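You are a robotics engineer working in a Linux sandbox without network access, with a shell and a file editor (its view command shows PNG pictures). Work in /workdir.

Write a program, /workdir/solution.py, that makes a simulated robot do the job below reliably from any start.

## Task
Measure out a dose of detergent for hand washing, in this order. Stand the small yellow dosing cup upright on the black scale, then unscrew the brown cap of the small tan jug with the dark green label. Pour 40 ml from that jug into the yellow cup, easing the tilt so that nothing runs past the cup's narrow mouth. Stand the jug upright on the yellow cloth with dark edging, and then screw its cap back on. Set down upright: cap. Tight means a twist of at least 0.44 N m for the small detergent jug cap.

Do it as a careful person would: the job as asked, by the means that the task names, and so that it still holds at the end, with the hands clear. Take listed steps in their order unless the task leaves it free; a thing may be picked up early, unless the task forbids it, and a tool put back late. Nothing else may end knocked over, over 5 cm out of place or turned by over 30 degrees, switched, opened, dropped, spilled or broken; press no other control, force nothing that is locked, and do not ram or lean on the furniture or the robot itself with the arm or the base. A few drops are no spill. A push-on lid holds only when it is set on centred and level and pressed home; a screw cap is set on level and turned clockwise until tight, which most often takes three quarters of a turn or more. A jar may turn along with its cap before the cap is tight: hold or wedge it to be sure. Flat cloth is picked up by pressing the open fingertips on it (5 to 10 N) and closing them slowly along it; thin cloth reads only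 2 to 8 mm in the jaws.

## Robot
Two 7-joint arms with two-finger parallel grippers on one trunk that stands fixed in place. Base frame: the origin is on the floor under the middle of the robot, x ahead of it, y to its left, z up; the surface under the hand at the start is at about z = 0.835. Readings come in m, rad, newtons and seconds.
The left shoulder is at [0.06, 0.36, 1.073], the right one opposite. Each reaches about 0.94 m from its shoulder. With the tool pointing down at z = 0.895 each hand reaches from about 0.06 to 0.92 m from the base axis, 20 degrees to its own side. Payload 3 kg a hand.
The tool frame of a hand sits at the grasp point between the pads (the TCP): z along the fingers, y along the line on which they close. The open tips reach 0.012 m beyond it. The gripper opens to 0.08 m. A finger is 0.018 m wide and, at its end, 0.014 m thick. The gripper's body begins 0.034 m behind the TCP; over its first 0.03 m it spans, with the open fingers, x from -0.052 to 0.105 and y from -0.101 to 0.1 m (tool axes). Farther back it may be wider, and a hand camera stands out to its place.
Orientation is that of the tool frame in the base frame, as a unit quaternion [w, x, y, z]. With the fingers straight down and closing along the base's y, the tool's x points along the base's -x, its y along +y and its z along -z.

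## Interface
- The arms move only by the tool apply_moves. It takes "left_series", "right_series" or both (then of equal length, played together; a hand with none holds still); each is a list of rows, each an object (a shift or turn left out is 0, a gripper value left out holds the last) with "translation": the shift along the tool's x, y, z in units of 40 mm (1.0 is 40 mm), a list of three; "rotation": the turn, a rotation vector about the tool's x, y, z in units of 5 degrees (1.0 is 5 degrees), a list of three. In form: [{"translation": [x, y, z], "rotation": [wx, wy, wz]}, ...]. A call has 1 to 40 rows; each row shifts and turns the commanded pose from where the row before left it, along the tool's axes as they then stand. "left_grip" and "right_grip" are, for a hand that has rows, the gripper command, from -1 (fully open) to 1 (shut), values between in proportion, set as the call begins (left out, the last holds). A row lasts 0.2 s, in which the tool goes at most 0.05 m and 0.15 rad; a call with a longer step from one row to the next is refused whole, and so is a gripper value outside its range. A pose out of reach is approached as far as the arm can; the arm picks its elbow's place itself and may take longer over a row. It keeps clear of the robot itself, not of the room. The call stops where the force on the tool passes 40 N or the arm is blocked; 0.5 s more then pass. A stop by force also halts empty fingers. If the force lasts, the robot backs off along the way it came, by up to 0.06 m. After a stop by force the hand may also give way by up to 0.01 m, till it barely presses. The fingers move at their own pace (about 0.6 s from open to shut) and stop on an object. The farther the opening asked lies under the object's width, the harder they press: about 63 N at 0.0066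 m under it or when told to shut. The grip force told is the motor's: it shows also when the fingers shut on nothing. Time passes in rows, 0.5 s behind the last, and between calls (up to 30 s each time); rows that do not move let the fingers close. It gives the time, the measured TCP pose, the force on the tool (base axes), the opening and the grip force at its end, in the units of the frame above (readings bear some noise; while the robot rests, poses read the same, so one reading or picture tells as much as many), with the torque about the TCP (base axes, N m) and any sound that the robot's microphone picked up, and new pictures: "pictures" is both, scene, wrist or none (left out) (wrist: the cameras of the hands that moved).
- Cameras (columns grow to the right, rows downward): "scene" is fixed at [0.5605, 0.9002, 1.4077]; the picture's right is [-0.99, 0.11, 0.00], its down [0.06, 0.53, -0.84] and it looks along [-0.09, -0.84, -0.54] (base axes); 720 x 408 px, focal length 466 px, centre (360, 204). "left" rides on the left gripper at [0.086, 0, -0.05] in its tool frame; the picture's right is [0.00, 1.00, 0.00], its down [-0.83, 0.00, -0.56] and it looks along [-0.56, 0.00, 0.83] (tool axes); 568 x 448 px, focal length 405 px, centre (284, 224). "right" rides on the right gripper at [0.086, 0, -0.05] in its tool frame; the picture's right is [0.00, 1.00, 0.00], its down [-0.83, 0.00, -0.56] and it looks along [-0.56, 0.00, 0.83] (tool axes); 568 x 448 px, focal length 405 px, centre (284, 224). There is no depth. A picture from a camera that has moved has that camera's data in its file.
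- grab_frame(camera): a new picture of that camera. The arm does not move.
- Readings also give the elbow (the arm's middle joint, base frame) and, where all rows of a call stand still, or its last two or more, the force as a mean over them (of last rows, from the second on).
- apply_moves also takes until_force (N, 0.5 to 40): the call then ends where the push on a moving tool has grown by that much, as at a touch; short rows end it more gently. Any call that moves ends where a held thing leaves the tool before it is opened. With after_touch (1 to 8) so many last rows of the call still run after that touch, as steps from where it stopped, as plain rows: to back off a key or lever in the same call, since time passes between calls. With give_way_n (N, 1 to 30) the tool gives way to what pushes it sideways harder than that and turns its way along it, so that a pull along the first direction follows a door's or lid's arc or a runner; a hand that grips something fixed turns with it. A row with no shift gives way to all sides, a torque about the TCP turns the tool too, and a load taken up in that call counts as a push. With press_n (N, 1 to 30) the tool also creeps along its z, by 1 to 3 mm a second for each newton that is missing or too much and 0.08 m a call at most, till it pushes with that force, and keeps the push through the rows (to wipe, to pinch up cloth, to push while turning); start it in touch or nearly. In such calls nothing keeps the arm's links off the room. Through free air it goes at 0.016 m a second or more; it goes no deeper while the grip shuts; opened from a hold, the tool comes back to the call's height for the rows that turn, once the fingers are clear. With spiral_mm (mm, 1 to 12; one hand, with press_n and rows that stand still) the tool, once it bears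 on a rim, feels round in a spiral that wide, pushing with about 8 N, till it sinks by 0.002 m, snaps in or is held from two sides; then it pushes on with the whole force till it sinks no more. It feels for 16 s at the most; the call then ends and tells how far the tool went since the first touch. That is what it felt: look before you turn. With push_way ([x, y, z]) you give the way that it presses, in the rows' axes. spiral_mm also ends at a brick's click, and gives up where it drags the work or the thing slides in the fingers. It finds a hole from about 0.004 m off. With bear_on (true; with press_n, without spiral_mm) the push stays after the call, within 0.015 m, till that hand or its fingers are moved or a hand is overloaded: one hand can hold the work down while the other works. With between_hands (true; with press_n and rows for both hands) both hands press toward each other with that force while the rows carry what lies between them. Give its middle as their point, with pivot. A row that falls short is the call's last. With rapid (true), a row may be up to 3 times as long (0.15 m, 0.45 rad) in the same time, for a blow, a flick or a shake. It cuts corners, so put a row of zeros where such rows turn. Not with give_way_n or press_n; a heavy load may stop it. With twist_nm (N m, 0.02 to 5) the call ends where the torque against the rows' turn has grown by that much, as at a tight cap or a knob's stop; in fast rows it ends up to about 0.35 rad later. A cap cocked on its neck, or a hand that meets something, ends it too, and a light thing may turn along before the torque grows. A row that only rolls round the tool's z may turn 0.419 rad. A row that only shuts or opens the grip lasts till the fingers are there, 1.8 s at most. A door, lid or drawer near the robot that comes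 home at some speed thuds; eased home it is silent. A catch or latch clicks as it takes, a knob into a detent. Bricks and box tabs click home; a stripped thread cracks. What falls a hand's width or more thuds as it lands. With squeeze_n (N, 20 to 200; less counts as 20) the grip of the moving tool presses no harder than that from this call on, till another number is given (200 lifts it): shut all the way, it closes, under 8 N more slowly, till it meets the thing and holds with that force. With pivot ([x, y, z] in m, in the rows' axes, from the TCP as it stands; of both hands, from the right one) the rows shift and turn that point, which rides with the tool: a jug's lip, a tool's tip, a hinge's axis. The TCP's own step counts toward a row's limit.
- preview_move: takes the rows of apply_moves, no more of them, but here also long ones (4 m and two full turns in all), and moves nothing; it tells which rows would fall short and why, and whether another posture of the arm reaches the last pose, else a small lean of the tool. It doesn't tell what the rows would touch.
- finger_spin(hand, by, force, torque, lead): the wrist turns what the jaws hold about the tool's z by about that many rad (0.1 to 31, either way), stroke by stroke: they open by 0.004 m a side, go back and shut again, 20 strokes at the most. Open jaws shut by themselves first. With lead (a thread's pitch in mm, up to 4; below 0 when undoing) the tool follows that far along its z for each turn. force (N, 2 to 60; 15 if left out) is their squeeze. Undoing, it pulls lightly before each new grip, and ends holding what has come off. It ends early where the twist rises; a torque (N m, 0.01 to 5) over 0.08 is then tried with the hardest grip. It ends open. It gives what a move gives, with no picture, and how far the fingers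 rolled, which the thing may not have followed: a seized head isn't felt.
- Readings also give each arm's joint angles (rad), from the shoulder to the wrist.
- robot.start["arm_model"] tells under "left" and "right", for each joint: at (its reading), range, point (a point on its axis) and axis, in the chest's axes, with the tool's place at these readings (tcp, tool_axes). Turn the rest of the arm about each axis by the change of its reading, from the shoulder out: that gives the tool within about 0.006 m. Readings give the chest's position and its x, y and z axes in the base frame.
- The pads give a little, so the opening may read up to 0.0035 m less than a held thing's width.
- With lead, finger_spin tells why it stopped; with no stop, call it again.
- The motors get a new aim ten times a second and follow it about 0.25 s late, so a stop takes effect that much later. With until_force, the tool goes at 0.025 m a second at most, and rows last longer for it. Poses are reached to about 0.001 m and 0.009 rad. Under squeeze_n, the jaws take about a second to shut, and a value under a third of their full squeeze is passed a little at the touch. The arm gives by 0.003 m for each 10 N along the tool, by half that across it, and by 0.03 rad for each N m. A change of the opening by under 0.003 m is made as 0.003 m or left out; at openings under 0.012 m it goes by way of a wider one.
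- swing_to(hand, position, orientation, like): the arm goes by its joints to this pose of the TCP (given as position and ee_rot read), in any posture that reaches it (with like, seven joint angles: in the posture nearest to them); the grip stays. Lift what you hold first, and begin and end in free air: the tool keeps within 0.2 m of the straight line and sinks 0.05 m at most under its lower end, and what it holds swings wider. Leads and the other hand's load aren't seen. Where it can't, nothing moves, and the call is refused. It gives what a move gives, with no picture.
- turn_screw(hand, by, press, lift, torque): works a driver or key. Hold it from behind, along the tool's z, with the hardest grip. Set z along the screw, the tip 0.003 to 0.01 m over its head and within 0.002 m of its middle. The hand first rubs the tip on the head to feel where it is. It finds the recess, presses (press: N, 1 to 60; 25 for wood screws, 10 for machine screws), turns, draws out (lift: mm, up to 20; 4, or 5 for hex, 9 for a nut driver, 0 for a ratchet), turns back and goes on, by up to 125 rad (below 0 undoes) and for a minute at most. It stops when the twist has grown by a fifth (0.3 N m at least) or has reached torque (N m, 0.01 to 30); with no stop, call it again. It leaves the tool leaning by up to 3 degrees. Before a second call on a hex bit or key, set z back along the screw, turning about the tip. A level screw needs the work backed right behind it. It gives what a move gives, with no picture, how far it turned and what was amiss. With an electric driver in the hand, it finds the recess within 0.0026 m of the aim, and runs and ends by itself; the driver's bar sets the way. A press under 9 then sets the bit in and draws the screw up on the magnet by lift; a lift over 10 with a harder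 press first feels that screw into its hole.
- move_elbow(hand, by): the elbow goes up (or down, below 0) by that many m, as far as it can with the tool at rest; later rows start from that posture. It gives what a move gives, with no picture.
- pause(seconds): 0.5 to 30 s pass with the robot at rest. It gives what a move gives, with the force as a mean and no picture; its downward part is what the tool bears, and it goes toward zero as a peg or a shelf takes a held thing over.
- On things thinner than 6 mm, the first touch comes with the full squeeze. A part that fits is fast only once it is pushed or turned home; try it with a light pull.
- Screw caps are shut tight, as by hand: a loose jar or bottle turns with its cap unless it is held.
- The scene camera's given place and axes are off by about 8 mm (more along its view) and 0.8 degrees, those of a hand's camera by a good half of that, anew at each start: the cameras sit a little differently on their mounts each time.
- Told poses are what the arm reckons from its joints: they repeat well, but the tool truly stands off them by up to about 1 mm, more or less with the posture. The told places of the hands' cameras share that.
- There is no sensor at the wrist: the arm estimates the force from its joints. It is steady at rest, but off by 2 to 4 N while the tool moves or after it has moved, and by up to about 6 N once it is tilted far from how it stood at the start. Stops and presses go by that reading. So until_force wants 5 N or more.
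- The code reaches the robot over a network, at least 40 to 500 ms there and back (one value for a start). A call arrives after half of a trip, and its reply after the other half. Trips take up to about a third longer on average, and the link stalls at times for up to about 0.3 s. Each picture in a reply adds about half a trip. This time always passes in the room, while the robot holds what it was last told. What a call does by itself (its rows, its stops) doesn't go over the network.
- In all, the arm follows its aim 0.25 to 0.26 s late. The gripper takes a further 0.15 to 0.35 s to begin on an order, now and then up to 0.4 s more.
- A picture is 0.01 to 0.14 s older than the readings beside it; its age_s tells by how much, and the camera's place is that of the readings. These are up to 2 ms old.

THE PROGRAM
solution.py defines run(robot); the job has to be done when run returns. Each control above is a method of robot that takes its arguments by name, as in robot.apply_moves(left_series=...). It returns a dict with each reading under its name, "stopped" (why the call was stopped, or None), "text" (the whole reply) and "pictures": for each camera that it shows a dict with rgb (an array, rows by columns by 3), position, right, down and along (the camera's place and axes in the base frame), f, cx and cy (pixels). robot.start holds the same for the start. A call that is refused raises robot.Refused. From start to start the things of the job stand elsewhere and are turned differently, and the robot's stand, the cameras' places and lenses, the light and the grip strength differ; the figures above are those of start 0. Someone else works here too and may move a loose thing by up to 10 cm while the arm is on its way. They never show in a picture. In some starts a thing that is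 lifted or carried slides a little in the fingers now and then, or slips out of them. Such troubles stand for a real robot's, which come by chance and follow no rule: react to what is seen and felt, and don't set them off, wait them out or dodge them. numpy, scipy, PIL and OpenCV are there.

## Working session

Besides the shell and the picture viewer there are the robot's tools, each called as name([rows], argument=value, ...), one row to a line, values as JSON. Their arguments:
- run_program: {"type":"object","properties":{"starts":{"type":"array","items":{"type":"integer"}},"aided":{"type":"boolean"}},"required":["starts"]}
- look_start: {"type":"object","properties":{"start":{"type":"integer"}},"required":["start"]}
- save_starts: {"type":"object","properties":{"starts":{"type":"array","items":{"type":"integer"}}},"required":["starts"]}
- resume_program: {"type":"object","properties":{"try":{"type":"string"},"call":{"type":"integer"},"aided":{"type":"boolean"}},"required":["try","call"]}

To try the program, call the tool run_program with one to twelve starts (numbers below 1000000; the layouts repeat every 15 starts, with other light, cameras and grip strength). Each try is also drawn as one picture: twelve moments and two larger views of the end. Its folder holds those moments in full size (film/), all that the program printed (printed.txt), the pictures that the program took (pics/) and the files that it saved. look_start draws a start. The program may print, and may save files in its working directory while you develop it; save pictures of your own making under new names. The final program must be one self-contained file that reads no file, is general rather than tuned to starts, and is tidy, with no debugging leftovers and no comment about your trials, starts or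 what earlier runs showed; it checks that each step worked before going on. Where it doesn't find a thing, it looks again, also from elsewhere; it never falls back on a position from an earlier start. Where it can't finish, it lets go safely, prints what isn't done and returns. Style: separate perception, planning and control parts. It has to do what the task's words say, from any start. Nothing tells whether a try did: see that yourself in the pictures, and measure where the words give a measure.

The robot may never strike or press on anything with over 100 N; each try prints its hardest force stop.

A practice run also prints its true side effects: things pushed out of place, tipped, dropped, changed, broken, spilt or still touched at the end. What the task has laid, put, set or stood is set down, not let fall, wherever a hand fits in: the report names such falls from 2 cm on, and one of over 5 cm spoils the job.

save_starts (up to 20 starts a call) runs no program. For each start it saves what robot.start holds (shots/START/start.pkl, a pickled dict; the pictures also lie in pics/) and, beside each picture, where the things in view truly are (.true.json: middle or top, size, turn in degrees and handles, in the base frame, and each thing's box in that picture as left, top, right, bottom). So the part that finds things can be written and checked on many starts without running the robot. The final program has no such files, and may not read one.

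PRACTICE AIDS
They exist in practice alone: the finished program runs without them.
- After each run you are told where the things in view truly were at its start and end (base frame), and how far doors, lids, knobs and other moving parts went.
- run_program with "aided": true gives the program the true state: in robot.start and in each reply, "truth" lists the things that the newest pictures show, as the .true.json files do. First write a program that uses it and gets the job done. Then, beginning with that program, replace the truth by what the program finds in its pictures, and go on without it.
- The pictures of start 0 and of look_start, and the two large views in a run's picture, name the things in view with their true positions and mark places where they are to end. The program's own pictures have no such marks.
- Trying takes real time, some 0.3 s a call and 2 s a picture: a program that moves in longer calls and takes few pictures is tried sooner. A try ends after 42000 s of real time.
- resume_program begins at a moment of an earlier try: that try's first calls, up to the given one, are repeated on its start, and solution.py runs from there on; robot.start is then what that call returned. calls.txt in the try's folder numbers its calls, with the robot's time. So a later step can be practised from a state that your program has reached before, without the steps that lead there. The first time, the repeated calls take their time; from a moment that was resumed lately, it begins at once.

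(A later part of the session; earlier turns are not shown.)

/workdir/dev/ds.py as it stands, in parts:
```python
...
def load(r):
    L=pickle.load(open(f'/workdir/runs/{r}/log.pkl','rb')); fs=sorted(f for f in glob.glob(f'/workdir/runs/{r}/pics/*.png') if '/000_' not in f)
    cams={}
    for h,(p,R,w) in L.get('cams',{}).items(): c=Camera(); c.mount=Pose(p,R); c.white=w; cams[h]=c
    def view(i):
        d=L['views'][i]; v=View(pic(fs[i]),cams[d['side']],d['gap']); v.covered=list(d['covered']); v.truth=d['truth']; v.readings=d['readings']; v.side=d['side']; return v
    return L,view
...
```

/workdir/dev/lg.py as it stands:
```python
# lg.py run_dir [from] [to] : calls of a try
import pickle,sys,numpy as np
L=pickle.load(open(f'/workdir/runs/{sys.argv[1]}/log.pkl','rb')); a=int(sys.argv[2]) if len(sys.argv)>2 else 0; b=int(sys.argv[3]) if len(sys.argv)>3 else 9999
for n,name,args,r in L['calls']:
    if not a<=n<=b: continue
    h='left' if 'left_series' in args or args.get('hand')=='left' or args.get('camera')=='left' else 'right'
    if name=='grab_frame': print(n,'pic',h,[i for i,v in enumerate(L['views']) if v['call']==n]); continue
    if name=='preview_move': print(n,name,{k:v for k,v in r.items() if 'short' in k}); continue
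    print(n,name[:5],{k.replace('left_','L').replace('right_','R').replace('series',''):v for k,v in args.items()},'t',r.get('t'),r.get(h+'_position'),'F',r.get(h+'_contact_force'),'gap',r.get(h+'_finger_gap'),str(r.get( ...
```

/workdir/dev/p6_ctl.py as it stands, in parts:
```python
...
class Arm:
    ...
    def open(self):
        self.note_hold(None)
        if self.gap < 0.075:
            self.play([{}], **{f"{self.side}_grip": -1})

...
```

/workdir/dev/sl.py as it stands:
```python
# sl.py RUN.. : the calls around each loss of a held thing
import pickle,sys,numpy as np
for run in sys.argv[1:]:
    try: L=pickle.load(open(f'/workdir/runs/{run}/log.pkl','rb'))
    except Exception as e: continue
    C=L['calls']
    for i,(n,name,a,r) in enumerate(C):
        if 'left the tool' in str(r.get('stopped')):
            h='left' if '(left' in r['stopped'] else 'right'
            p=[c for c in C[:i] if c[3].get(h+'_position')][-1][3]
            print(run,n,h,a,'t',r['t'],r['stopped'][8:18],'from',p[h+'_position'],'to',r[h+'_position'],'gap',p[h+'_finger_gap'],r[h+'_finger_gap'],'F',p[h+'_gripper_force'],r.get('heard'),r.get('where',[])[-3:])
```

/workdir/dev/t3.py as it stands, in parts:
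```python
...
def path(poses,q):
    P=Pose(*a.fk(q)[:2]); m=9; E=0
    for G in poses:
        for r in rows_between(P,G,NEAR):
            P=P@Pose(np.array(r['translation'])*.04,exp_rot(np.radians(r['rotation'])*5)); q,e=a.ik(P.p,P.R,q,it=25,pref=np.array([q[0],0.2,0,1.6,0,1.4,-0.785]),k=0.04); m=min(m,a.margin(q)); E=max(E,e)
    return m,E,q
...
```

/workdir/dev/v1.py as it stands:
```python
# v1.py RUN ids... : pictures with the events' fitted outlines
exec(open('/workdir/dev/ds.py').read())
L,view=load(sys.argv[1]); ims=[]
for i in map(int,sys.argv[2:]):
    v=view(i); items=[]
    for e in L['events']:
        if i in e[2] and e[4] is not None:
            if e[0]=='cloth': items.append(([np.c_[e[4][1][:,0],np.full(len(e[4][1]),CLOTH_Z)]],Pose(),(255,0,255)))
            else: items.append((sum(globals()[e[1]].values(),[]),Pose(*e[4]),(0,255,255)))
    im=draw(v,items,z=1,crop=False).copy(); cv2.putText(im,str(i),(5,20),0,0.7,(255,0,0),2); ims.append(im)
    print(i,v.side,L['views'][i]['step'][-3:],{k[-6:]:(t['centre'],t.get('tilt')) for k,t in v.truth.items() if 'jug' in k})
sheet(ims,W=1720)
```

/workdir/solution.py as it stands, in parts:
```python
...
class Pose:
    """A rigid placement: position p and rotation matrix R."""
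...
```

View /workdir/runs/032_start41/film.png

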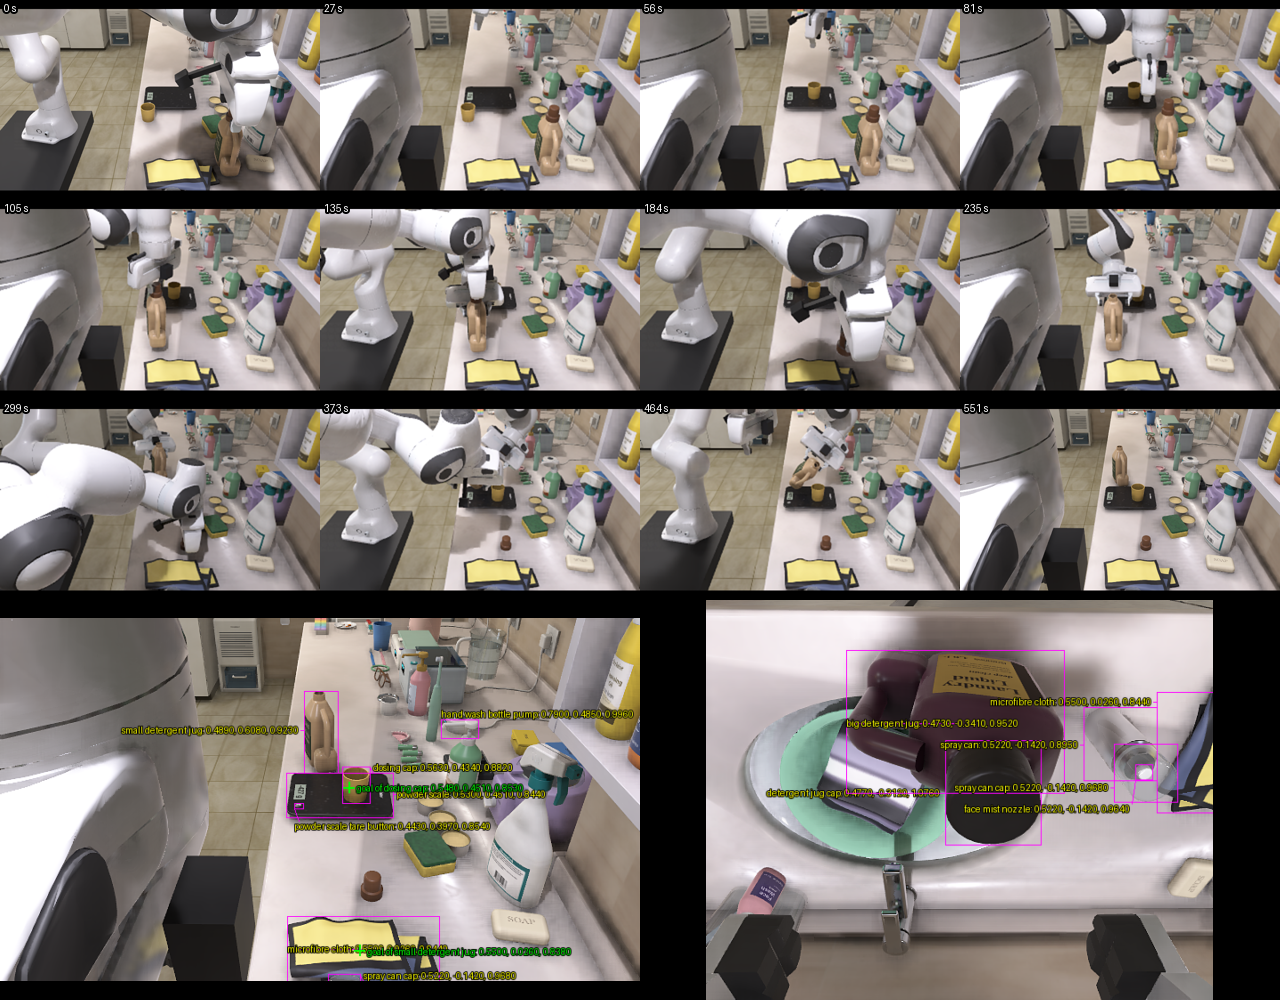

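View /workdir/runs/032_start44/film.png

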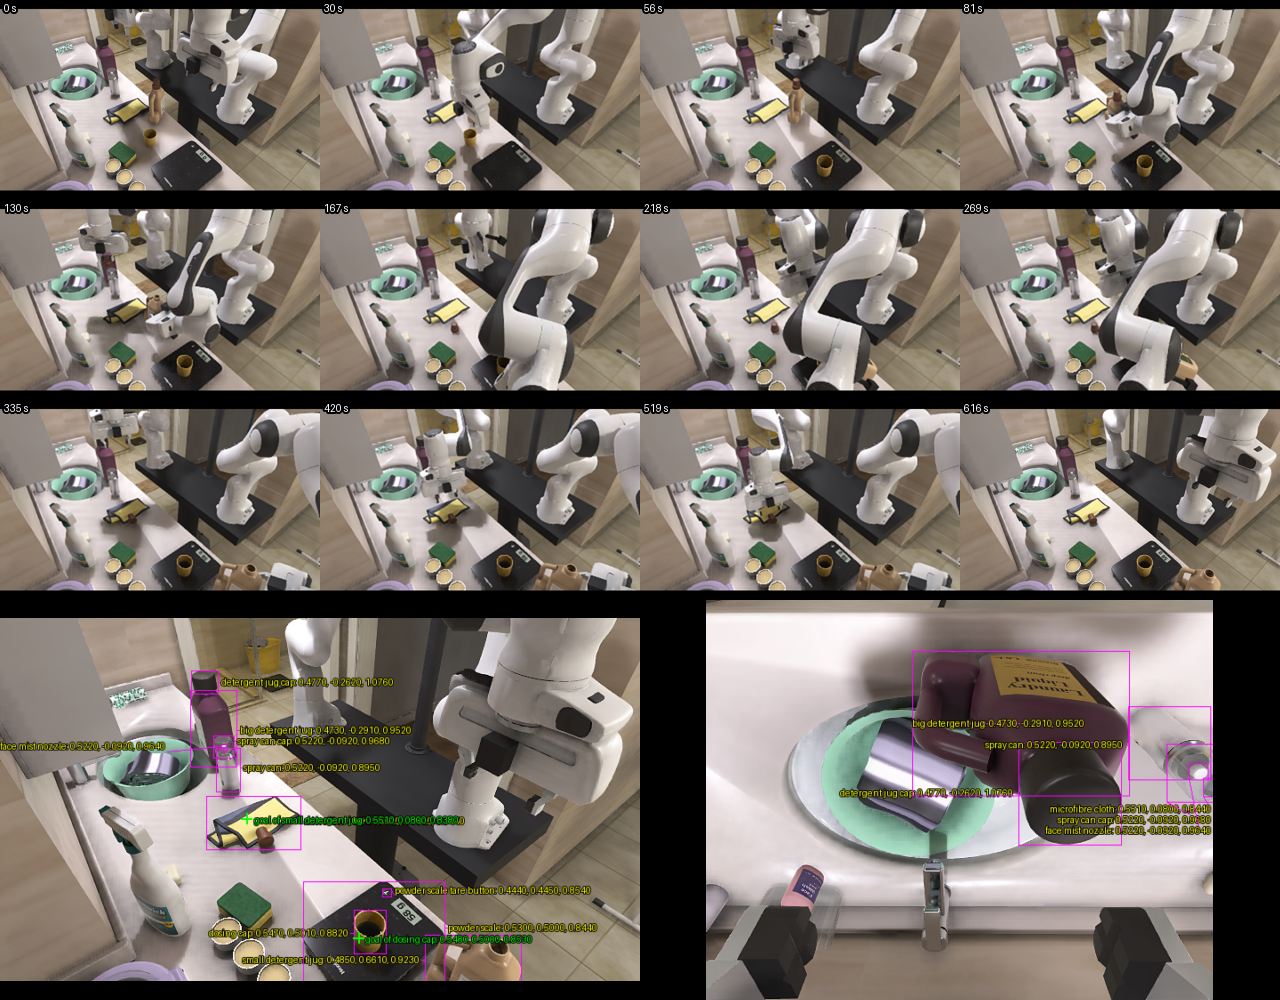

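```bash
cd /workdir/dev; sed -i "s/    C=L\['calls'\]/    if not isinstance(L,dict) or 'calls' not in L: continue\n    C=L['calls']/" sl.py; python3 sl.py $(ls ../runs | grep -v '^0[0]') | cut -c1-300; python3 - <<'E'
import pickle
L=pickle.load(open('/workdir/runs/032_start41/log.pkl','rb'))
print([(a,b) for a,b,*_ in L['reads']])
E
python3 lg.py 032_start41 76 112 | cut -c1-200
```

```text
013_start0 64 right {'right_series': 18} t 133.0 in row 16  from [0.4809, -0.0016, 1.1012] to [0.4884, 0.1269, 0.9191] gap 0.0294 0.0 F 62.6 thud []
013_start2 28 left {'left_series': 13} t 41.4 in row 9 ( from [0.4218, 0.3006, 0.8787] to [0.4726, 0.4357, 0.9131] gap 0.0528 0.041 F 18.1 None []
014_start1 60 right {'right_series': 40} t 110.7 in row 1 ( from [0.4212, 0.1986, 1.0666] to [0.4211, 0.1987, 1.0666] gap 0.0289 0.0 F 0.1 None []
014_start11 41 left {'left_series': 16} t 55.5 in row 9 ( from [0.6978, 0.1024, 1.0302] to [0.5798, 0.1555, 1.065] gap 0.0296 0.0 F 67.7 None []
022_start24 66 right {'right_series': 29} t 159.6 in row 24  from [0.5909, -0.0975, 1.1078] to [0.5507, 0.1697, 0.9755] gap 0.0298 0.0 F 64.9 thud, thud ['stand', 'set_down', 'move']
022_start27 229 right {'right_series': 27} t 281.1 in row 10  from [0.5523, 0.1689, 0.8668] to [0.5527, 0.1684, 1.0599] gap 0.0294 0.0 F 63.1 thud ['carry_jug', 'travel', 'move']
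032_start35 78 right {'right_series': 27} t 194.1 in row 27  from [0.581, -0.0952, 1.1064] to [0.5808, 0.1608, 0.8888] gap 0.0296 0.0227 F 22.3 None ['stand', 'set_down', 'move']
032_start36 63 right {'right_series': 7, 'until_force': 12} t 137.0 in row 7 ( from [0.4827, 0.1475, 1.0391] to [0.482, 0.1479, 1.0609] gap 0.0296 0.0238 F 17.7 None ['unscrew', 'take_cap_off', 'ease_to']
032_start37 75 right {'right_series': 40} t 144.8 in row 6 ( from [0.4787, 0.2001, 1.0661] to [0.4794, 0.1974, 1.1071] gap 0.0297 0.0238 F 20.2 thud ['take_cap_off', 'travel', 'move']
032_start41 45 left {'left_series': 19} t 78.8 in row 10  from [0.7006, 0.103, 1.0298] to [0.5683, 0.1598, 1.0658] gap 0.0296 0.0 F 68.0 None ['hold_jug', 'bring_jug_to', 'move']
032_start41 82 left {'left_series': 39} t 184.2 in row 35  from [0.4782, 0.2144, 0.9383] to [0.4724, 0.6349, 0.9893] gap 0.0608 0.0 F 68.2 click ['lift_jug_aside', 'carry_jug', 'move']
032_start41 110 left {'left_series': 38} t 246.7 in row 6 ( from [0.4693, 0.2187, 0.9385] to [0.4686, 0.2187, 0.9944] gap 0.061 0.0416 F 68.2 None ['lift_jug_aside', 'carry_jug', 'move']
032_start43 67 right {'right_series': 28} t 158.2 in row 21  from [0.5823, -0.1449, 1.1083] to [0.5825, 0.1103, 1.0346] gap 0.0297 0.0147 F 20.5 thud, thud, thud, thud ['stand', 'set_down', 'move']
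032_start44 278 right {'right_series': 25} t 329.2 in row 8 ( from [0.5791, 0.2101, 0.8669] to [0.5638, 0.1931, 1.0046] gap 0.0295 0.0176 F 19.9 thud ['carry_jug', 'travel', 'move']
[(37, None), (38, None), (39, None), (46, None), (47, None), (48, None), (55, None), (56, None), (57, None), (64, None), (65, None), (66, None), (73, None), (74, None), (75, None)]
76 apply {'R': 1, 'Rgrip': 1, 'squeeze_n': 200} t 135.1 [0.479, 0.1982, 1.0307] F [1.0, 1.1, 0.3] gap 0.0298  
77 finge {'hand': 'right', 'by': -9, 'force': 60, 'torque': 1.5, 'lead': -3} t 160.2 [0.4801, 0.1984, 1.0399] F [-0.2, 1.0, 0.1] gap 0.0298 it has come off its thread and is still held 
78 apply {'R': 1, 'Rgrip': 1, 'squeeze_n': 20} t 161.8 [0.4801, 0.1984, 1.0397] F [-0.3, 0.9, 0.1] gap 0.0298  
79 apply {'R': 7, 'until_force': 12} t 164.0 [0.4794, 0.1983, 1.0651] F [1.4, 0.8, 0.0] gap 0.0298  
80 apply {'R': 40} t 172.9 [0.5719, -0.0537, 1.108] F [2.1, 0.0, -0.5] gap 0.0298  
81 apply {'R': 12} t 176.2 [0.5888, -0.0976, 1.108] F [0.6, 0.7, 0.3] gap 0.0298  
82 apply {'L': 39} t 184.2 [0.4724, 0.6349, 0.9893] F [1.5, 0.3, 1.2] gap 0.0 stopped in row 35 (left hand): the held thing left the tool; the comma click
83 apply {'R': 17} t 188.4 [0.4194, -0.3406, 1.2402] F [2.2, 0.8, -1.5] gap 0.0298  
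84 apply {'L': 1, 'Lgrip': -1} t 190.4 [0.4727, 0.6356, 0.9895] F [0.3, -1.7, 0.1] gap 0.0797  
85 apply {'L': 12} t 193.8 [0.4595, 0.6969, 1.1106] F [0.3, -0.3, 0.7] gap 0.0797  
86 apply {'L': 15} t 197.6 [0.3843, 0.554, 1.156] F [0.0, -0.2, 0.6] gap 0.0797  
87 pic left [24]
88 apply {'L': 7} t 200.2 [0.4413, 0.6276, 1.1752] F [-1.6, 1.1, 0.3] gap 0.0797  
89 pic left [25]
90 apply {'L': 7} t 203.0 [0.4288, 0.7213, 1.1551] F [-1.4, -0.9, 0.1] gap 0.0797  
91 pic left [26]
92 apply {'L': 3} t 205.8 [0.5007, 0.6407, 1.1197] F [-0.5, -0.5, 0.6] gap 0.0797  
93 pic left [27]
94 apply {'L': 4} t 207.9 [0.5022, 0.6238, 1.0518] F [0.3, 0.7, 1.1] gap 0.0797  
95 pic left [28]
96 apply {'L': 1} t 209.8 [0.5027, 0.6233, 1.0472] F [0.7, 0.1, -0.2] gap 0.0797  
97 apply {'L': 9, 'until_force': 8} t 212.3 [0.5032, 0.6125, 1.0138] F [-0.2, 0.1, 0.5] gap 0.0797  
98 apply {'L': 1, 'Lgrip': 1, 'squeeze_n': 200} t 214.0 [0.5035, 0.6127, 1.0141] F [-0.2, 0.5, 1.4] gap 0.0265  
99 apply {'L': 35} t 221.9 [0.4799, 0.1985, 1.0304] F [-1.0, -0.4, -5.5] gap 0.0262  
100 apply {'L': 12, 'until_force': 7} t 224.0 [0.4797, 0.1988, 1.0147] F [-0.5, -0.9, -5.1] gap 0.0262 stopped in row 6 (left hand): the force on the tool changed by as much 
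101 apply {'L': 8, 'until_force': 7} t 225.3 [0.4799, 0.1987, 1.0145] F [-1.1, -0.3, -5.4] gap 0.0262 stopped in row 2 (left hand): the force on the tool changed by as much 
102 apply {'L': 1, 'Lgrip': -1} t 227.1 [0.48, 0.1982, 1.0146] F [-1.7, -0.4, 0.9] gap 0.08  
103 apply {'L': 6} t 229.2 [0.48, 0.199, 1.1066] F [0.3, 0.8, 0.9] gap 0.08  
104 apply {'L': 9} t 231.8 [0.4676, 0.3018, 1.1087] F [0.2, -1.9, -0.8] gap 0.08  
105 pic left [29]
106 apply {'L': 10} t 235.2 [0.4692, 0.2575, 0.9508] F [1.7, -0.7, 0.1] gap 0.08  
107 apply {'L': 11, 'until_force': 8} t 238.3 [0.4696, 0.2184, 0.9386] F [1.4, -1.5, 1.2] gap 0.08  
108 apply {'L': 1, 'Lgrip': 1, 'squeeze_n': 200} t 240.2 [0.4693, 0.2186, 0.9385] F [0.6, 0.5, 3.1] gap 0.061  
109 apply {'R': 17} t 244.4 [0.5896, -0.0973, 1.1073] F [0.3, 0.9, 0.1] gap 0.0298  
110 apply {'L': 38} t 246.7 [0.4686, 0.2187, 0.9944] F [-0.7, -2.2, 13.1] gap 0.0416 stopped in row 6 (left hand): the held thing left the tool; the comman 
111 apply {'R': 17} t 250.8 [0.4192, -0.3398, 1.24] F [1.1, -0.5, -1.9] gap 0.0298  
112 apply {'L': 1, 'Lgrip': -1} t 253.4 [0.4687, 0.2186, 0.9943] F [1.6, -0.8, 0.5] gap 0.0796  
```

```bash
cd /workdir/dev; python3 v1.py 032_start41 24 25 28 29 30 37 38 39 75 >/dev/null; cp ../view/a.png ../view/b.png;  python3 v1.py 032_start44 123 124 125 126 127 128 >/dev/null; python3 - <<'E'
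import pickle,numpy as np,sys
sys.path.insert(0,'/workdir')
import solution as S
for run,a,b in(('032_start41',22,46),('032_start44',121,133)):
  L=pickle.load(open(f'/workdir/runs/{run}/log.pkl','rb'))
  for k,n,ids,args,r,w in L['events']:
    if a<=ids[0]<=b and r is not None and k!='cloth':
        p=S.Pose(*r); print(k,n,ids,p.p.round(4),round(p.lean,1),round(p.yaw),p.R[:,2].round(2),w[-2:])
E
```

```text
confirm CAP_LOOK [22, 23] [0.4798 0.1981 0.9987] 0.7 -84 [0.01 0.   1.  ] ['unscrew', 'look_at_neck']
confirm OPEN_JUG_LOOK [22, 23] [0.4816 0.1976 0.8357] 0.4 -85 [-0.01  0.    1.  ] ['unscrew', 'look_at_neck']
find OPEN_JUG_LOOK [24, 25, 26] [0.5005 0.5645 0.8458] 15.8 -138 [0.   0.27 0.96] ['seek', 'search']
confirm OPEN_JUG_LOOK [27] [0.501  0.5652 0.8458] 15.8 -139 [0.   0.27 0.96] ['close_in', 'recognise']
confirm OPEN_JUG_LOOK [28] [0.5012 0.5658 0.8458] 15.8 -139 [0.01 0.27 0.96] ['close_in', 'recognise']
confirm OPEN_JUG_LOOK [29] [0.4703 0.2017 0.835 ] 0.0 -89 [0. 0. 1.] ['close_in', 'recognise']
find OPEN_JUG_LOOK [30, 31, 32] [0.4692 0.2031 0.835 ] 0.0 -90 [0. 0. 1.] ['seek', 'search']
confirm OPEN_JUG_LOOK [33] [0.4692 0.203  0.835 ] 0.0 -90 [0. 0. 1.] ['close_in', 'recognise']
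find CAP_LOOK [34, 35, 36] [0.5798 0.157  0.835 ] 0.0 0 [0. 0. 1.] ['seek', 'search']
find SCALE_LOOK [40, 41, 42] [0.4467 0.4537 0.835 ] 0.0 0 [0. 0. 1.] ['seek', 'search']
find CUP_LOOK [43, 44, 45] [0.5642 0.4333 0.853 ] 0.0 0 [0. 0. 1.] ['seek', 'search']
find CAP_LOOK [123, 124, 125] [0.5633 0.1755 0.8552] 97.0 82 [-0.15 -0.98 -0.12] ['seek', 'search']
confirm CAP_LOOK [126] [0.5643 0.1757 0.8552] 97.0 79 [-0.18 -0.98 -0.12] ['close_in', 'recognise']
find CAP_LOOK [128, 129, 130] [0.5631 0.1751 0.8552] 97.0 81 [-0.15 -0.98 -0.12] ['seek', 'search']
confirm CAP_LOOK [131] [0.5644 0.1751 0.8552] 97.0 79 [-0.2  -0.97 -0.12] ['close_in', 'recognise']
find CAP_LOOK [133, 134, 135] [0.5632 0.1751 0.8552] 97.0 81 [-0.16 -0.98 -0.12] ['seek', 'search']
```

View /workdir/view/b.png

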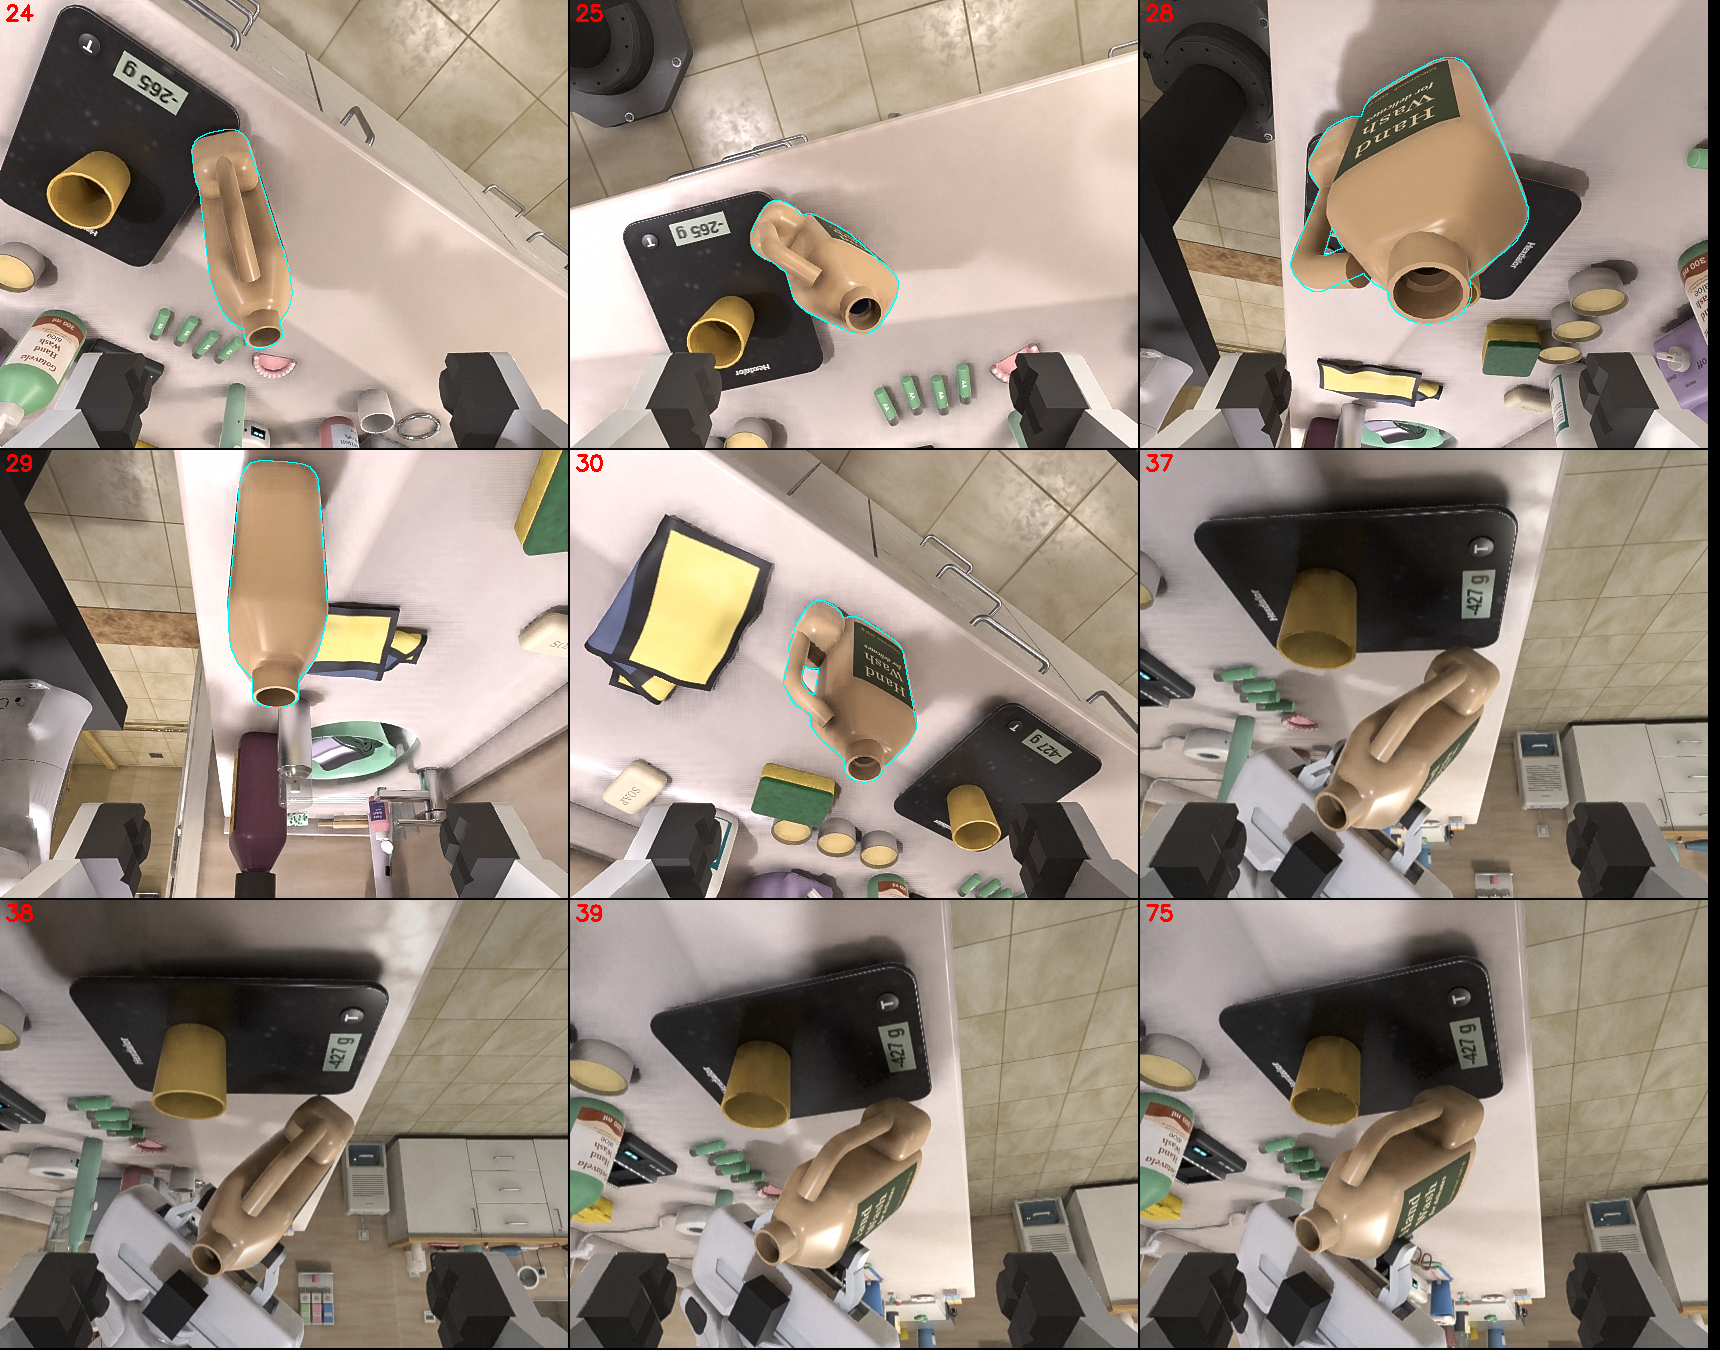

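View /workdir/view/a.png

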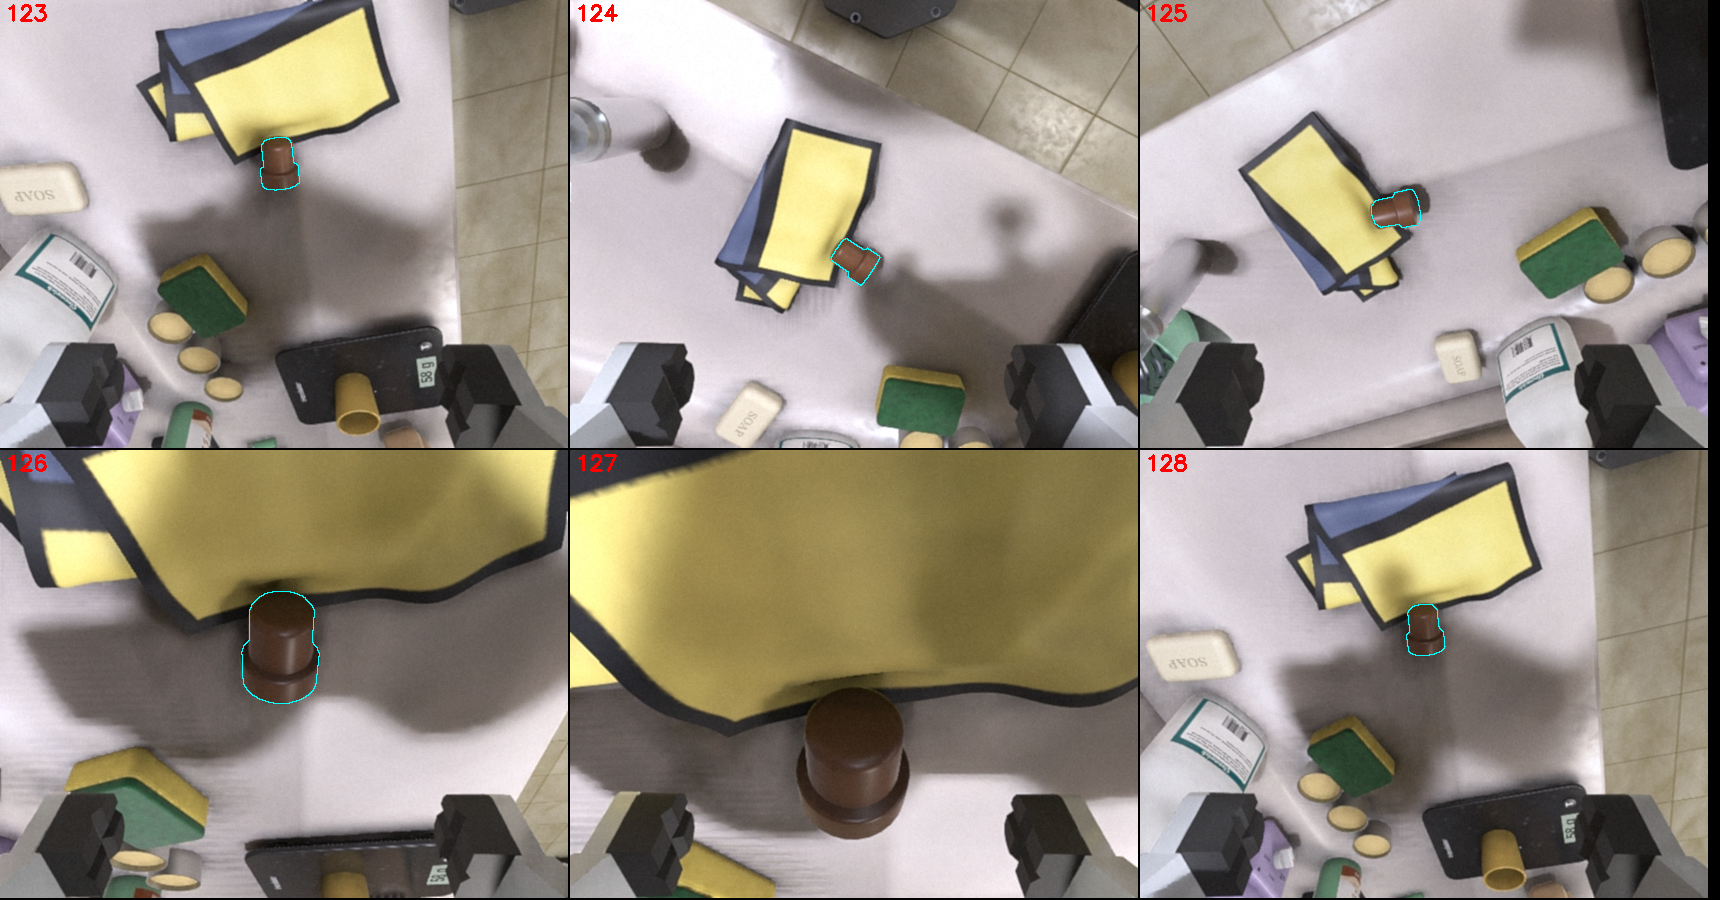

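```bash
cd /workdir/dev; cat x2.py; cat p2_view.py p4_read.py; python3 lg.py 032_start33 60 78 | cut -c1-170
```

```text
# ---- dev harness: lays the cap (and the cup) on the side once, to exercise the recovery
_sd=Job.set_down; _done=set()
def _sdh(self,arm,place):
    th=arm.held; k=int(abs(arm.robot.start['right_position'][0]*1e4)+abs(arm.robot.start['left_position'][1]*1e4))
    rng=np.random.default_rng(k+(th is self.cap)+SEED)
    if th.name in _done or th.name not in WHICH: return _sd(self,arm,place)
    _done.add(th.name)
    if th is self.cap: p=beside_scale(self.scale.pose,rng.uniform(-.03,.05),rng.uniform(-.30,-.18)); az=rng.uniform(-10,100)
    else: p=Pose(th.pose.p); az=tool_angles(arm.pose)[0]
    if th is self.cup:
        arm.move(arm.pose.raised(0.06),pace=CARRY); T=Pose(arm.pose.p,tool_axes(az,50)); arm.move(T.at_height(COUNTER_Z+0.085),pace=CARRY)
    else:
        arm.travel(within_reach(arm.side,Pose(p.p+[0,0,0.12],tool_axes(az,80)))); arm.move(Pose(arm.pose.p,tool_axes(az,40)).at_height(COUNTER_Z+0.075),pace=CARRY)
    arm.open(); th.located=False; print('  laid',th.name,th.pose.p.round(3))
    raise Trouble('harness')
Job.set_down=_sdh
_pp=plan_pick
def plan_pick(thing,side,room):
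    r=_pp(thing,side,room)
    if thing.pose.lean>20: print('  pick',thing.name,side,thing.pose.p.round(3),thing.pose.R[:,2].round(2),np.round(tool_angles(r[0])),round(r[1],1))
    return r
_put=plan_put
def plan_put(thing,place,side,room):
    r=_put(thing,place,side,room); l=(r@thing.in_holder).lean
    if l>2 or abs(tool_angles(r)[1]-90)>10: print('  put',thing.name,side,np.round(tool_angles(r)),'lean',round(l))
    return r
WHICH=('cap','cup'); SEED=0


# ============================================================================ perception


class Camera:
    """A hand's camera: how it truly sits on its mount, and what colour it gives to the counter."""

    def __init__(self):
        self.mount = Pose()
        self.white = np.ones(3)

    def calibrate(self, views):
        """Learn both from pictures of the same still scene that were taken with open jaws."""
        self.white = np.median([counter_colour(view.rgb) for view in views], axis=0)
        features = [sift_features(view) for view in views]
        pairs = [(views[i], views[j], *match_features(features[i], features[j])) for i, j in combinations(range(len(views)), 2)]
        weights = np.concatenate([pair[4] for pair in pairs])
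        pads = pad_outline(views)
        spread = np.repeat([0.006, 0.008], 3)

        def ray_gaps():
            gaps, depths = [], []
            for first, second, a, b, _ in pairs:
                A, B = first.pose, second.pose
                a, b = a @ A.R.T, b @ B.R.T
                normal = np.cross(a, b)
                size = np.maximum(np.linalg.norm(normal, axis=1), 1e-6)
                gaps.append(normal @ (B.p - A.p) / size)
                depths.append(np.sum(np.cross(B.p - A.p, b) * normal, axis=1) / size**2)
            return np.concatenate(gaps), np.concatenate(depths)

        def misfit(x, used, noise):
            self.mount = Pose(x[:3], exp_rot(x[3:]))
            into_camera = (CAMERA_ON_TOOL @ self.mount).inv()
            marks = [np.diag(views[0].pixels(into_camera(PAD_MARKS * [1, side, 1]))) - seen for side, seen in pads]
            return np.concatenate([(ray_gaps()[0] * weights)[used] / noise, x / spread, *np.repeat(marks, 4, axis=0) / 4])

        x, self.mount = np.zeros(6), Pose()
        for gate, noise in ((0.03, 0.004), (0.005, 0.0015), (0.0025, 0.001)):
            gaps, depths = ray_gaps()
            used = (np.abs(gaps) < gate) & (depths > 0.1) & (depths < 0.9)
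            x = least_squares(misfit, x, loss="soft_l1", x_scale=spread, args=(used, noise)).x
            self.mount = Pose(x[:3], exp_rot(x[3:]))


def counter_colour(rgb):
    """Colour of the bright but not burnt-out half of a picture, scaled to a mean of one."""
    pixels = rgb[:320:4, ::4].reshape(-1, 3).astype(float)
    pixels = pixels[pixels.max(1) < 250]
    colour = np.median(pixels[pixels.min(1) >= np.percentile(pixels.min(1), 55)], axis=0)
    return colour / colour.mean()


def sift_features(view):
    points, descriptors = cv2.SIFT_create(contrastThreshold=0.015, enable_precise_upscale=True).detectAndCompute(
        cv2.cvtColor(view.rgb, cv2.COLOR_RGB2GRAY), cv2.erode(view.uncovered().astype(np.uint8), np.ones((61, 61))))
    rays = view.rays_in_camera(np.array([point.pt for point in points]))
    return rays, np.sqrt(descriptors / descriptors.sum(1, keepdims=True)), np.array([point.size for point in points])


def match_features(a, b):
    """Rays to the features that two pictures share, and a weight that falls with the feature's size."""
    matches = [best for best, second in cv2.BFMatcher().knnMatch(a[1], b[1], k=2) if best.distance < 0.8 * second.distance]
    i, j = np.array([m.queryIdx for m in matches], int), np.array([m.trainIdx for m in matches], int)
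    return a[0][i], b[0][j], 5 / np.maximum(5, np.maximum(a[2][i], b[2][j]))


def pad_outline(views):
    """Innermost column and top row of each black finger pad: the patches that are dark in every picture."""
    brightest = np.max([view.rgb.max(2) / np.percentile(view.rgb.max(2), 85) for view in views], axis=0)
    dark = cv2.morphologyEx((brightest < 0.55).astype(np.uint8), cv2.MORPH_OPEN, np.ones((5, 5)))
    dark[:280] = 0
    _, labels, stats, middles = cv2.connectedComponentsWithStats(dark)
    found = []
    for side in (-1, 1):
        areas = stats[1:, cv2.CC_STAT_AREA] * (side * (middles[1:, 0] - dark.shape[1] / 2) > 0)
        if areas.size and areas.max() > 1500:
            rows, columns = np.nonzero(labels == 1 + areas.argmax())
            found.append((side, np.array([side * np.sort(side * columns)[15], np.sort(rows)[30]])))
    return found


class View:
    """One picture of a hand's camera."""

    def __init__(self, picture, camera, gap):
        self.rgb, self.f, self.camera = np.ascontiguousarray(picture["rgb"]), picture["f"], camera
        self.gap = gap
        self.covered = []  # outlines of things that are known to stand in front
        self.centre = np.array([picture["cx"], picture["cy"]]) - 0.5
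        axes = np.column_stack([picture["right"], picture["down"], picture["along"]])
        self.told = Pose(picture["position"], Rotation.from_matrix(axes).as_matrix())
        self.maps = {}

    @property
    def pose(self):
        return self.told @ self.camera.mount

    def pixels(self, in_camera):
        return self.centre + self.f * in_camera[..., :2] / np.maximum(in_camera[..., 2:], 0.005)

    def project(self, points):
        return self.pixels(self.pose.inv()(points))

    def shows(self, points, margin=4):
        pixels = self.project(points)
        return np.all((pixels > margin) & (pixels < np.array(self.rgb.shape[1::-1]) - margin), axis=-1)

    def rays_in_camera(self, pixels):
        rays = np.c_[(pixels - self.centre) / self.f, np.ones(len(pixels))]
        return rays / np.linalg.norm(rays, axis=1, keepdims=True)

    def sample(self, image, points):
        """The image's values at a grid of points in the room."""
        return cv2.remap(image, self.project(points).astype(np.float32), None, cv2.INTER_LINEAR)

    @cached_property
    def tones(self):
        """Red less green, green less blue, and green: of the roots of the white-balanced channels."""
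        rgb = cv2.GaussianBlur(self.rgb.astype(np.float32), (0, 0), 0.9)
        red, green, blue = cv2.split(np.sqrt(rgb / self.camera.white.astype(np.float32)))
        return cv2.merge([red - green, green - blue, green])

    def likeness(self, colour):
        """Map from -1 (another colour) to 1 (this colour); 0 where the picture can't tell."""
        if colour not in self.maps:
            like = np.clip(np.min(COLOURS[colour](*cv2.split(self.tones)), axis=0), -1, 1)
            like[(self.rgb[..., 0] > 252) & (self.tones[..., 1] > 0.6) & (colour != "cloth")] = 0
            like[self.rgb.min(2) > 240] = -1
            if colour == "jug":
                beside = cv2.dilate((like > 0.5).astype(np.uint8), np.ones((61, 61))) > 0
                like = np.where(beside, np.maximum(like, np.minimum(self.likeness("label"), 0.5)), like)
            contours, _ = cv2.findContours((like > 0).astype(np.uint8), cv2.RETR_EXTERNAL, cv2.CHAIN_APPROX_SIMPLE)
            enclosed = cv2.drawContours(np.zeros(like.shape, np.uint8), contours, -1, 1, cv2.FILLED) > 0
            like[enclosed] = np.maximum(like[enclosed], 0.2)
            self.maps[colour] = like
        return self.maps[colour] * self.uncovered()

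    def outlines(self, shape, pose):
        into_camera = self.pose.inv() @ pose
        return [cv2.convexHull(self.pixels(into_camera(part)).astype(np.float32))[:, 0] for part in shape]

    def cover(self, shape, pose):
        """Disregard what lies behind this shape."""
        self.covered += self.outlines([part.mean(0) + 1.12 * (part - part.mean(0)) for part in shape], pose)

    def uncovered(self):
        finger = FINGER + [0, self.gap / 2, 0]
        fingers = self.outlines([finger, finger * [1, -1, 1]], self.told @ CAMERA_ON_TOOL.inv())
        return paint(fingers + self.covered, self.rgb.shape[:2]) == 0


def paint(outlines, size):
    mask = np.zeros(size, np.uint8)
    for outline in outlines:
        cv2.fillConvexPoly(mask, np.round(outline * 16).astype(np.int32), 1, shift=4)
    return mask


# ---------------------------------------------------------------------------- reading the scale

# The display's type at one character per millimetre: the ten digits and "g", each 12 wide.
TYPE = """
|   .:+++:.      .:+:.     ..:++::.    .:++++:.        :++:.  .:+++++++:.   .:+++:.   ++###+++++:  .:++++:.    .::++:..              |
|  :######+.   .+###+.    .:######+.  .+######+.      .+##+.  :########+.  :+#####+.  ##########: .+######+:  .+######:.             |
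| .+##++###:  :+####+.    :###+++##:. +###+++##+.    .+###+.  :##+::::..  .+##+++##:. ::::::+###: +##+:::##+. :###++##+:             |
| +##:  .+#+. +#####+.    +##:  .+#+: ###:  .+#+:    :####+.  :++.        :##:  .:+:.       .+#+. +##.   +##: ##+.  .+#+.   ..:.  ...|
| +#+.   +#+: :..:+#+.    :+:.   +#+: ::.    +#+:   .+####+.  +#+.        +#+.             .:#+.  +#+.   :##: ##+.   +#+:  :+###+++++|
| ##+.   +##:    .+#+.          .+#+:       .+#+:  .:##++#+.  :#+:..:..   +#+.             :##+   +##:  .+#+: ##+.   :##: :+########+|
| ##+.   +##:    .+#+.         .:##:.     .:+#+:   :++::+#+.  :#######+.  +##+++++:       .+#+:   .:#++++#+:  ##+.   +##: +##+. .+##+|
| ##+.   +##:    .+#+.         :##+.     :###+.   .++: .:#+.  +########+. +########:.    .:##:.    .+#####:   +#+:  :+##: +##:   .+#+|
| ##+.   +##:    .+#+.       .:##+:      :####:.  :++   :#+.  :++:...+##: +##+:::##+:    .+#+.    .:##+++#+:  :+########: +##:   .+#+|
| ##+.   :##:    .+#+.      .+##+.        .:+##+. ++:   :++.         :##: ##+.   :##:    :##+.    +##:  .+#+:  :+######+: +#+:   .+#+|
| ##+.   :#+:    .+#+.     .+##+.            :##: ##+::++#+:.        :+#+ +#+.   :##:   .:##:     ##+.   :##+   .....:++: +#+:   .+#+|
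| +#+.   :#+:    .+#+.    .:##+.      ::.    :+#: ##########+ ...    :+#: +#+.   :++:   .+#+.     ##+.   :+#+        :++: +##:   .+#+|
| :++.  .+#+.    .:++.    ++#+.       ##+.   :#+: :::::++##+: +++.   :++: :++.   :#+:   :+#:.     +#+.   :+#+ :::.  .++:. +##:.  :+#+|
| .+#++++#+:  ...:+##:::. +##+::::::. +##+::++#+:      .:++.  +##+:::+#+. .:#++::+#+.  .:##:      +##+:.:+#+: :+#+::+#+:  :+#+::++##+|
|  :+#####:.  +#########+ +#########: .+######+:.      .:++.  .+######+.   .+#####+.   .+##:      .:######+:. .:#####+:.  .:+###+++++|
|   .:++::.   :++++:::::: :+++++:::::  .:++++:.         .::.   .:++++:.     .:+++:.    .:+:.       .:++++:.    .:+++:.      .:::.:+++|
|                                                                                                                                .++:|
|                                                                                                                         .:::   .++:|
|                                                                                                                         :+#++:++++.|
|                                                                                                                          .:+##+++. |
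"""
INK = " .:+#"
DOTS_PER_MM = 2
DIGITS_LEFT_MM = (18, 30.2, 42.4)  # units, tens and hundreds, from the "g"


def display_ink(view, scale):
    """The display squared up by its own corners, as darkness against its background."""
    half = np.round(DISPLAY_HALF[::-1] * 1000 * DOTS_PER_MM).astype(int)
    slack, rim = 10 * DOTS_PER_MM, 2 * DOTS_PER_MM
    across, up = (np.arange(n + slack - 0.5, -n - slack, -1) / 1000 / DOTS_PER_MM for n in half)
    grid = np.stack(np.meshgrid(up, across, [SCALE_HEIGHT], indexing="ij"), -1)[:, :, 0]
    picture = view.sample(view.rgb[..., 1].astype(np.float32), scale(grid))
    blank = np.pad(np.ones(2 * half[::-1], np.float32), rim)
    left, top = cv2.minMaxLoc(cv2.matchTemplate(np.sqrt(picture), blank, cv2.TM_CCOEFF_NORMED))[3]
    picture = picture[top:top + blank.shape[0], left:left + blank.shape[1]]
    ground = cv2.GaussianBlur(cv2.morphologyEx(cv2.GaussianBlur(picture, (0, 0), 1), cv2.MORPH_CLOSE, np.ones((15, 15))), (0, 0), 2)
    lit = np.argwhere(picture > 0.6 * ground[3 * rim:-3 * rim].mean(0).clip(0.8 * np.median(ground)))[:, ::-1]
    ways = np.array([[-1, -1], [1, -1], [1, 1], [-1, 1]])
    corners = lit[np.argsort(lit @ ways.T, axis=0)[-3:]].mean(0) if len(lit) > 100 else half + ways * half
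    warp = cv2.getPerspectiveTransform(np.float32(corners), np.float32(half + ways * (half - 1.5) - 0.5))
    ink = cv2.warpPerspective(np.clip(1 - picture / np.maximum(ground, 1), 0, 1), warp, tuple(2 * half))
    return ink[3:-3, rim:-rim]


class DisplayReader:
    def __init__(self):
        sheet = np.array([[INK.index(c) for c in line.strip("|")] for line in TYPE.split("\n")[1:-1]], np.float32)
        glyphs = [cv2.resize(glyph, None, fx=DOTS_PER_MM, fy=DOTS_PER_MM) for glyph in np.hsplit(sheet, 11)]
        blurs = (0.1, 0.5, 0.9)
        self.samples = [(k, cv2.GaussianBlur(glyph, (0, 0), blur * DOTS_PER_MM)) for k, glyph in enumerate(glyphs) for blur in blurs]
        self.digits, self.unit = self.samples[:-len(blurs)], self.samples[-len(blurs):]

    @staticmethod
    def best_match(ink, samples):
        """Score, column and row, and number of the glyph that fits best."""
        return max((*cv2.minMaxLoc(cv2.matchTemplate(ink, sample, cv2.TM_CCOEFF_NORMED))[1::2], k) for k, sample in samples)

    def read(self, view, scale):
        """Grams shown, or None where the picture isn't clear."""
        if not view.shows(scale(DISPLAY[0])).all():
            return None
        (height, width), slack = self.unit[0][1].shape, 2 * DOTS_PER_MM
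        ink = np.pad(display_ink(view, scale), ((2 * slack, 2 * slack), (50 * DOTS_PER_MM, slack)))
        score, (left, top), _ = self.best_match(ink[slack:-slack, ink.shape[1] * 2 // 3:], self.unit)
        text = ""
        for start in np.round(ink.shape[1] * 2 // 3 + left - np.array(DIGITS_LEFT_MM) * DOTS_PER_MM).astype(int):
            cell = ink[top:top + height + 2 * slack, start - slack:start + width + slack]
            if cell[:, 2 * slack:-2 * slack].max() < 0.4 * ink.max():
                break
            digit_score, _, digit = self.best_match(cell, self.digits)
            score, text = min(score, digit_score), str(digit) + text
        return int(text) if text and score > 0.72 else None
60 apply {'R': 1, 'Rgrip': 1, 'squeeze_n': 200} t 97.1 [0.5324, 0.2032, 1.0312] F [0.4, -1.1, 1.4] gap 0.0296  
61 finge {'hand': 'right', 'by': -9, 'force': 60, 'torque': 1.5, 'lead': -3} t 121.6 [0.5309, 0.2026, 1.0401] F [1.5, -0.1, -1.0] gap 0.0296 it has come off its thread an
62 apply {'R': 1, 'Rgrip': 1, 'squeeze_n': 20} t 122.9 [0.5309, 0.2026, 1.04] F [1.6, -0.1, -0.9] gap 0.0296  
63 apply {'R': 7, 'until_force': 12} t 124.8 [0.5306, 0.2029, 1.0655] F [2.4, -0.7, -1.3] gap 0.0296  
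64 apply {'R': 40} t 133.4 [0.6201, -0.0602, 1.1072] F [0.8, 0.1, -0.1] gap 0.0296  
65 apply {'R': 10} t 135.9 [0.6326, -0.0948, 1.1076] F [0.5, 0.9, -0.3] gap 0.0296  
66 apply {'L': 38} t 144.1 [0.5258, 0.6486, 0.9532] F [2.4, 1.3, -4.2] gap 0.0608  
67 apply {'R': 27} t 150.1 [0.6294, 0.1591, 0.8848] F [1.4, -0.6, 1.0] gap 0.0296  
68 apply {'R': 11, 'until_force': 5} t 151.9 [0.629, 0.1591, 0.868] F [1.3, -1.2, 2.2] gap 0.0296 stopped in row 6 (right hand): the force on the tool changed by as muc 
69 apply {'R': 1, 'Rgrip': -1} t 153.2 [0.6291, 0.1592, 0.8678] F [1.8, -1.0, 0.9] gap 0.08  
70 apply {'R': 13} t 156.5 [0.6024, 0.1339, 1.1074] F [2.0, -1.3, 0.5] gap 0.08  
71 apply {'R': 9} t 159.0 [0.6002, 0.0497, 1.1549] F [2.4, -1.2, -0.8] gap 0.08  
72 pic right [19]
73 apply {'R': 7} t 161.1 [0.5168, 0.0701, 1.1756] F [3.2, -0.5, -1.0] gap 0.08  
74 pic right [20]
75 apply {'R': 7} t 163.1 [0.5143, 0.1924, 1.1561] F [1.4, -2.0, 1.3] gap 0.08  
76 pic right [21]
77 move_ {'hand': 'left', 'by': 0.15} t 164.7 [0.5256, 0.6486, 0.9528] F [1.5, 0.0, -4.6] gap 0.0608  
78 apply {'L': 20} t 169.2 [0.5769, 0.5087, 0.9923] F [1.8, 0.7, -4.2] gap 0.0608  
```

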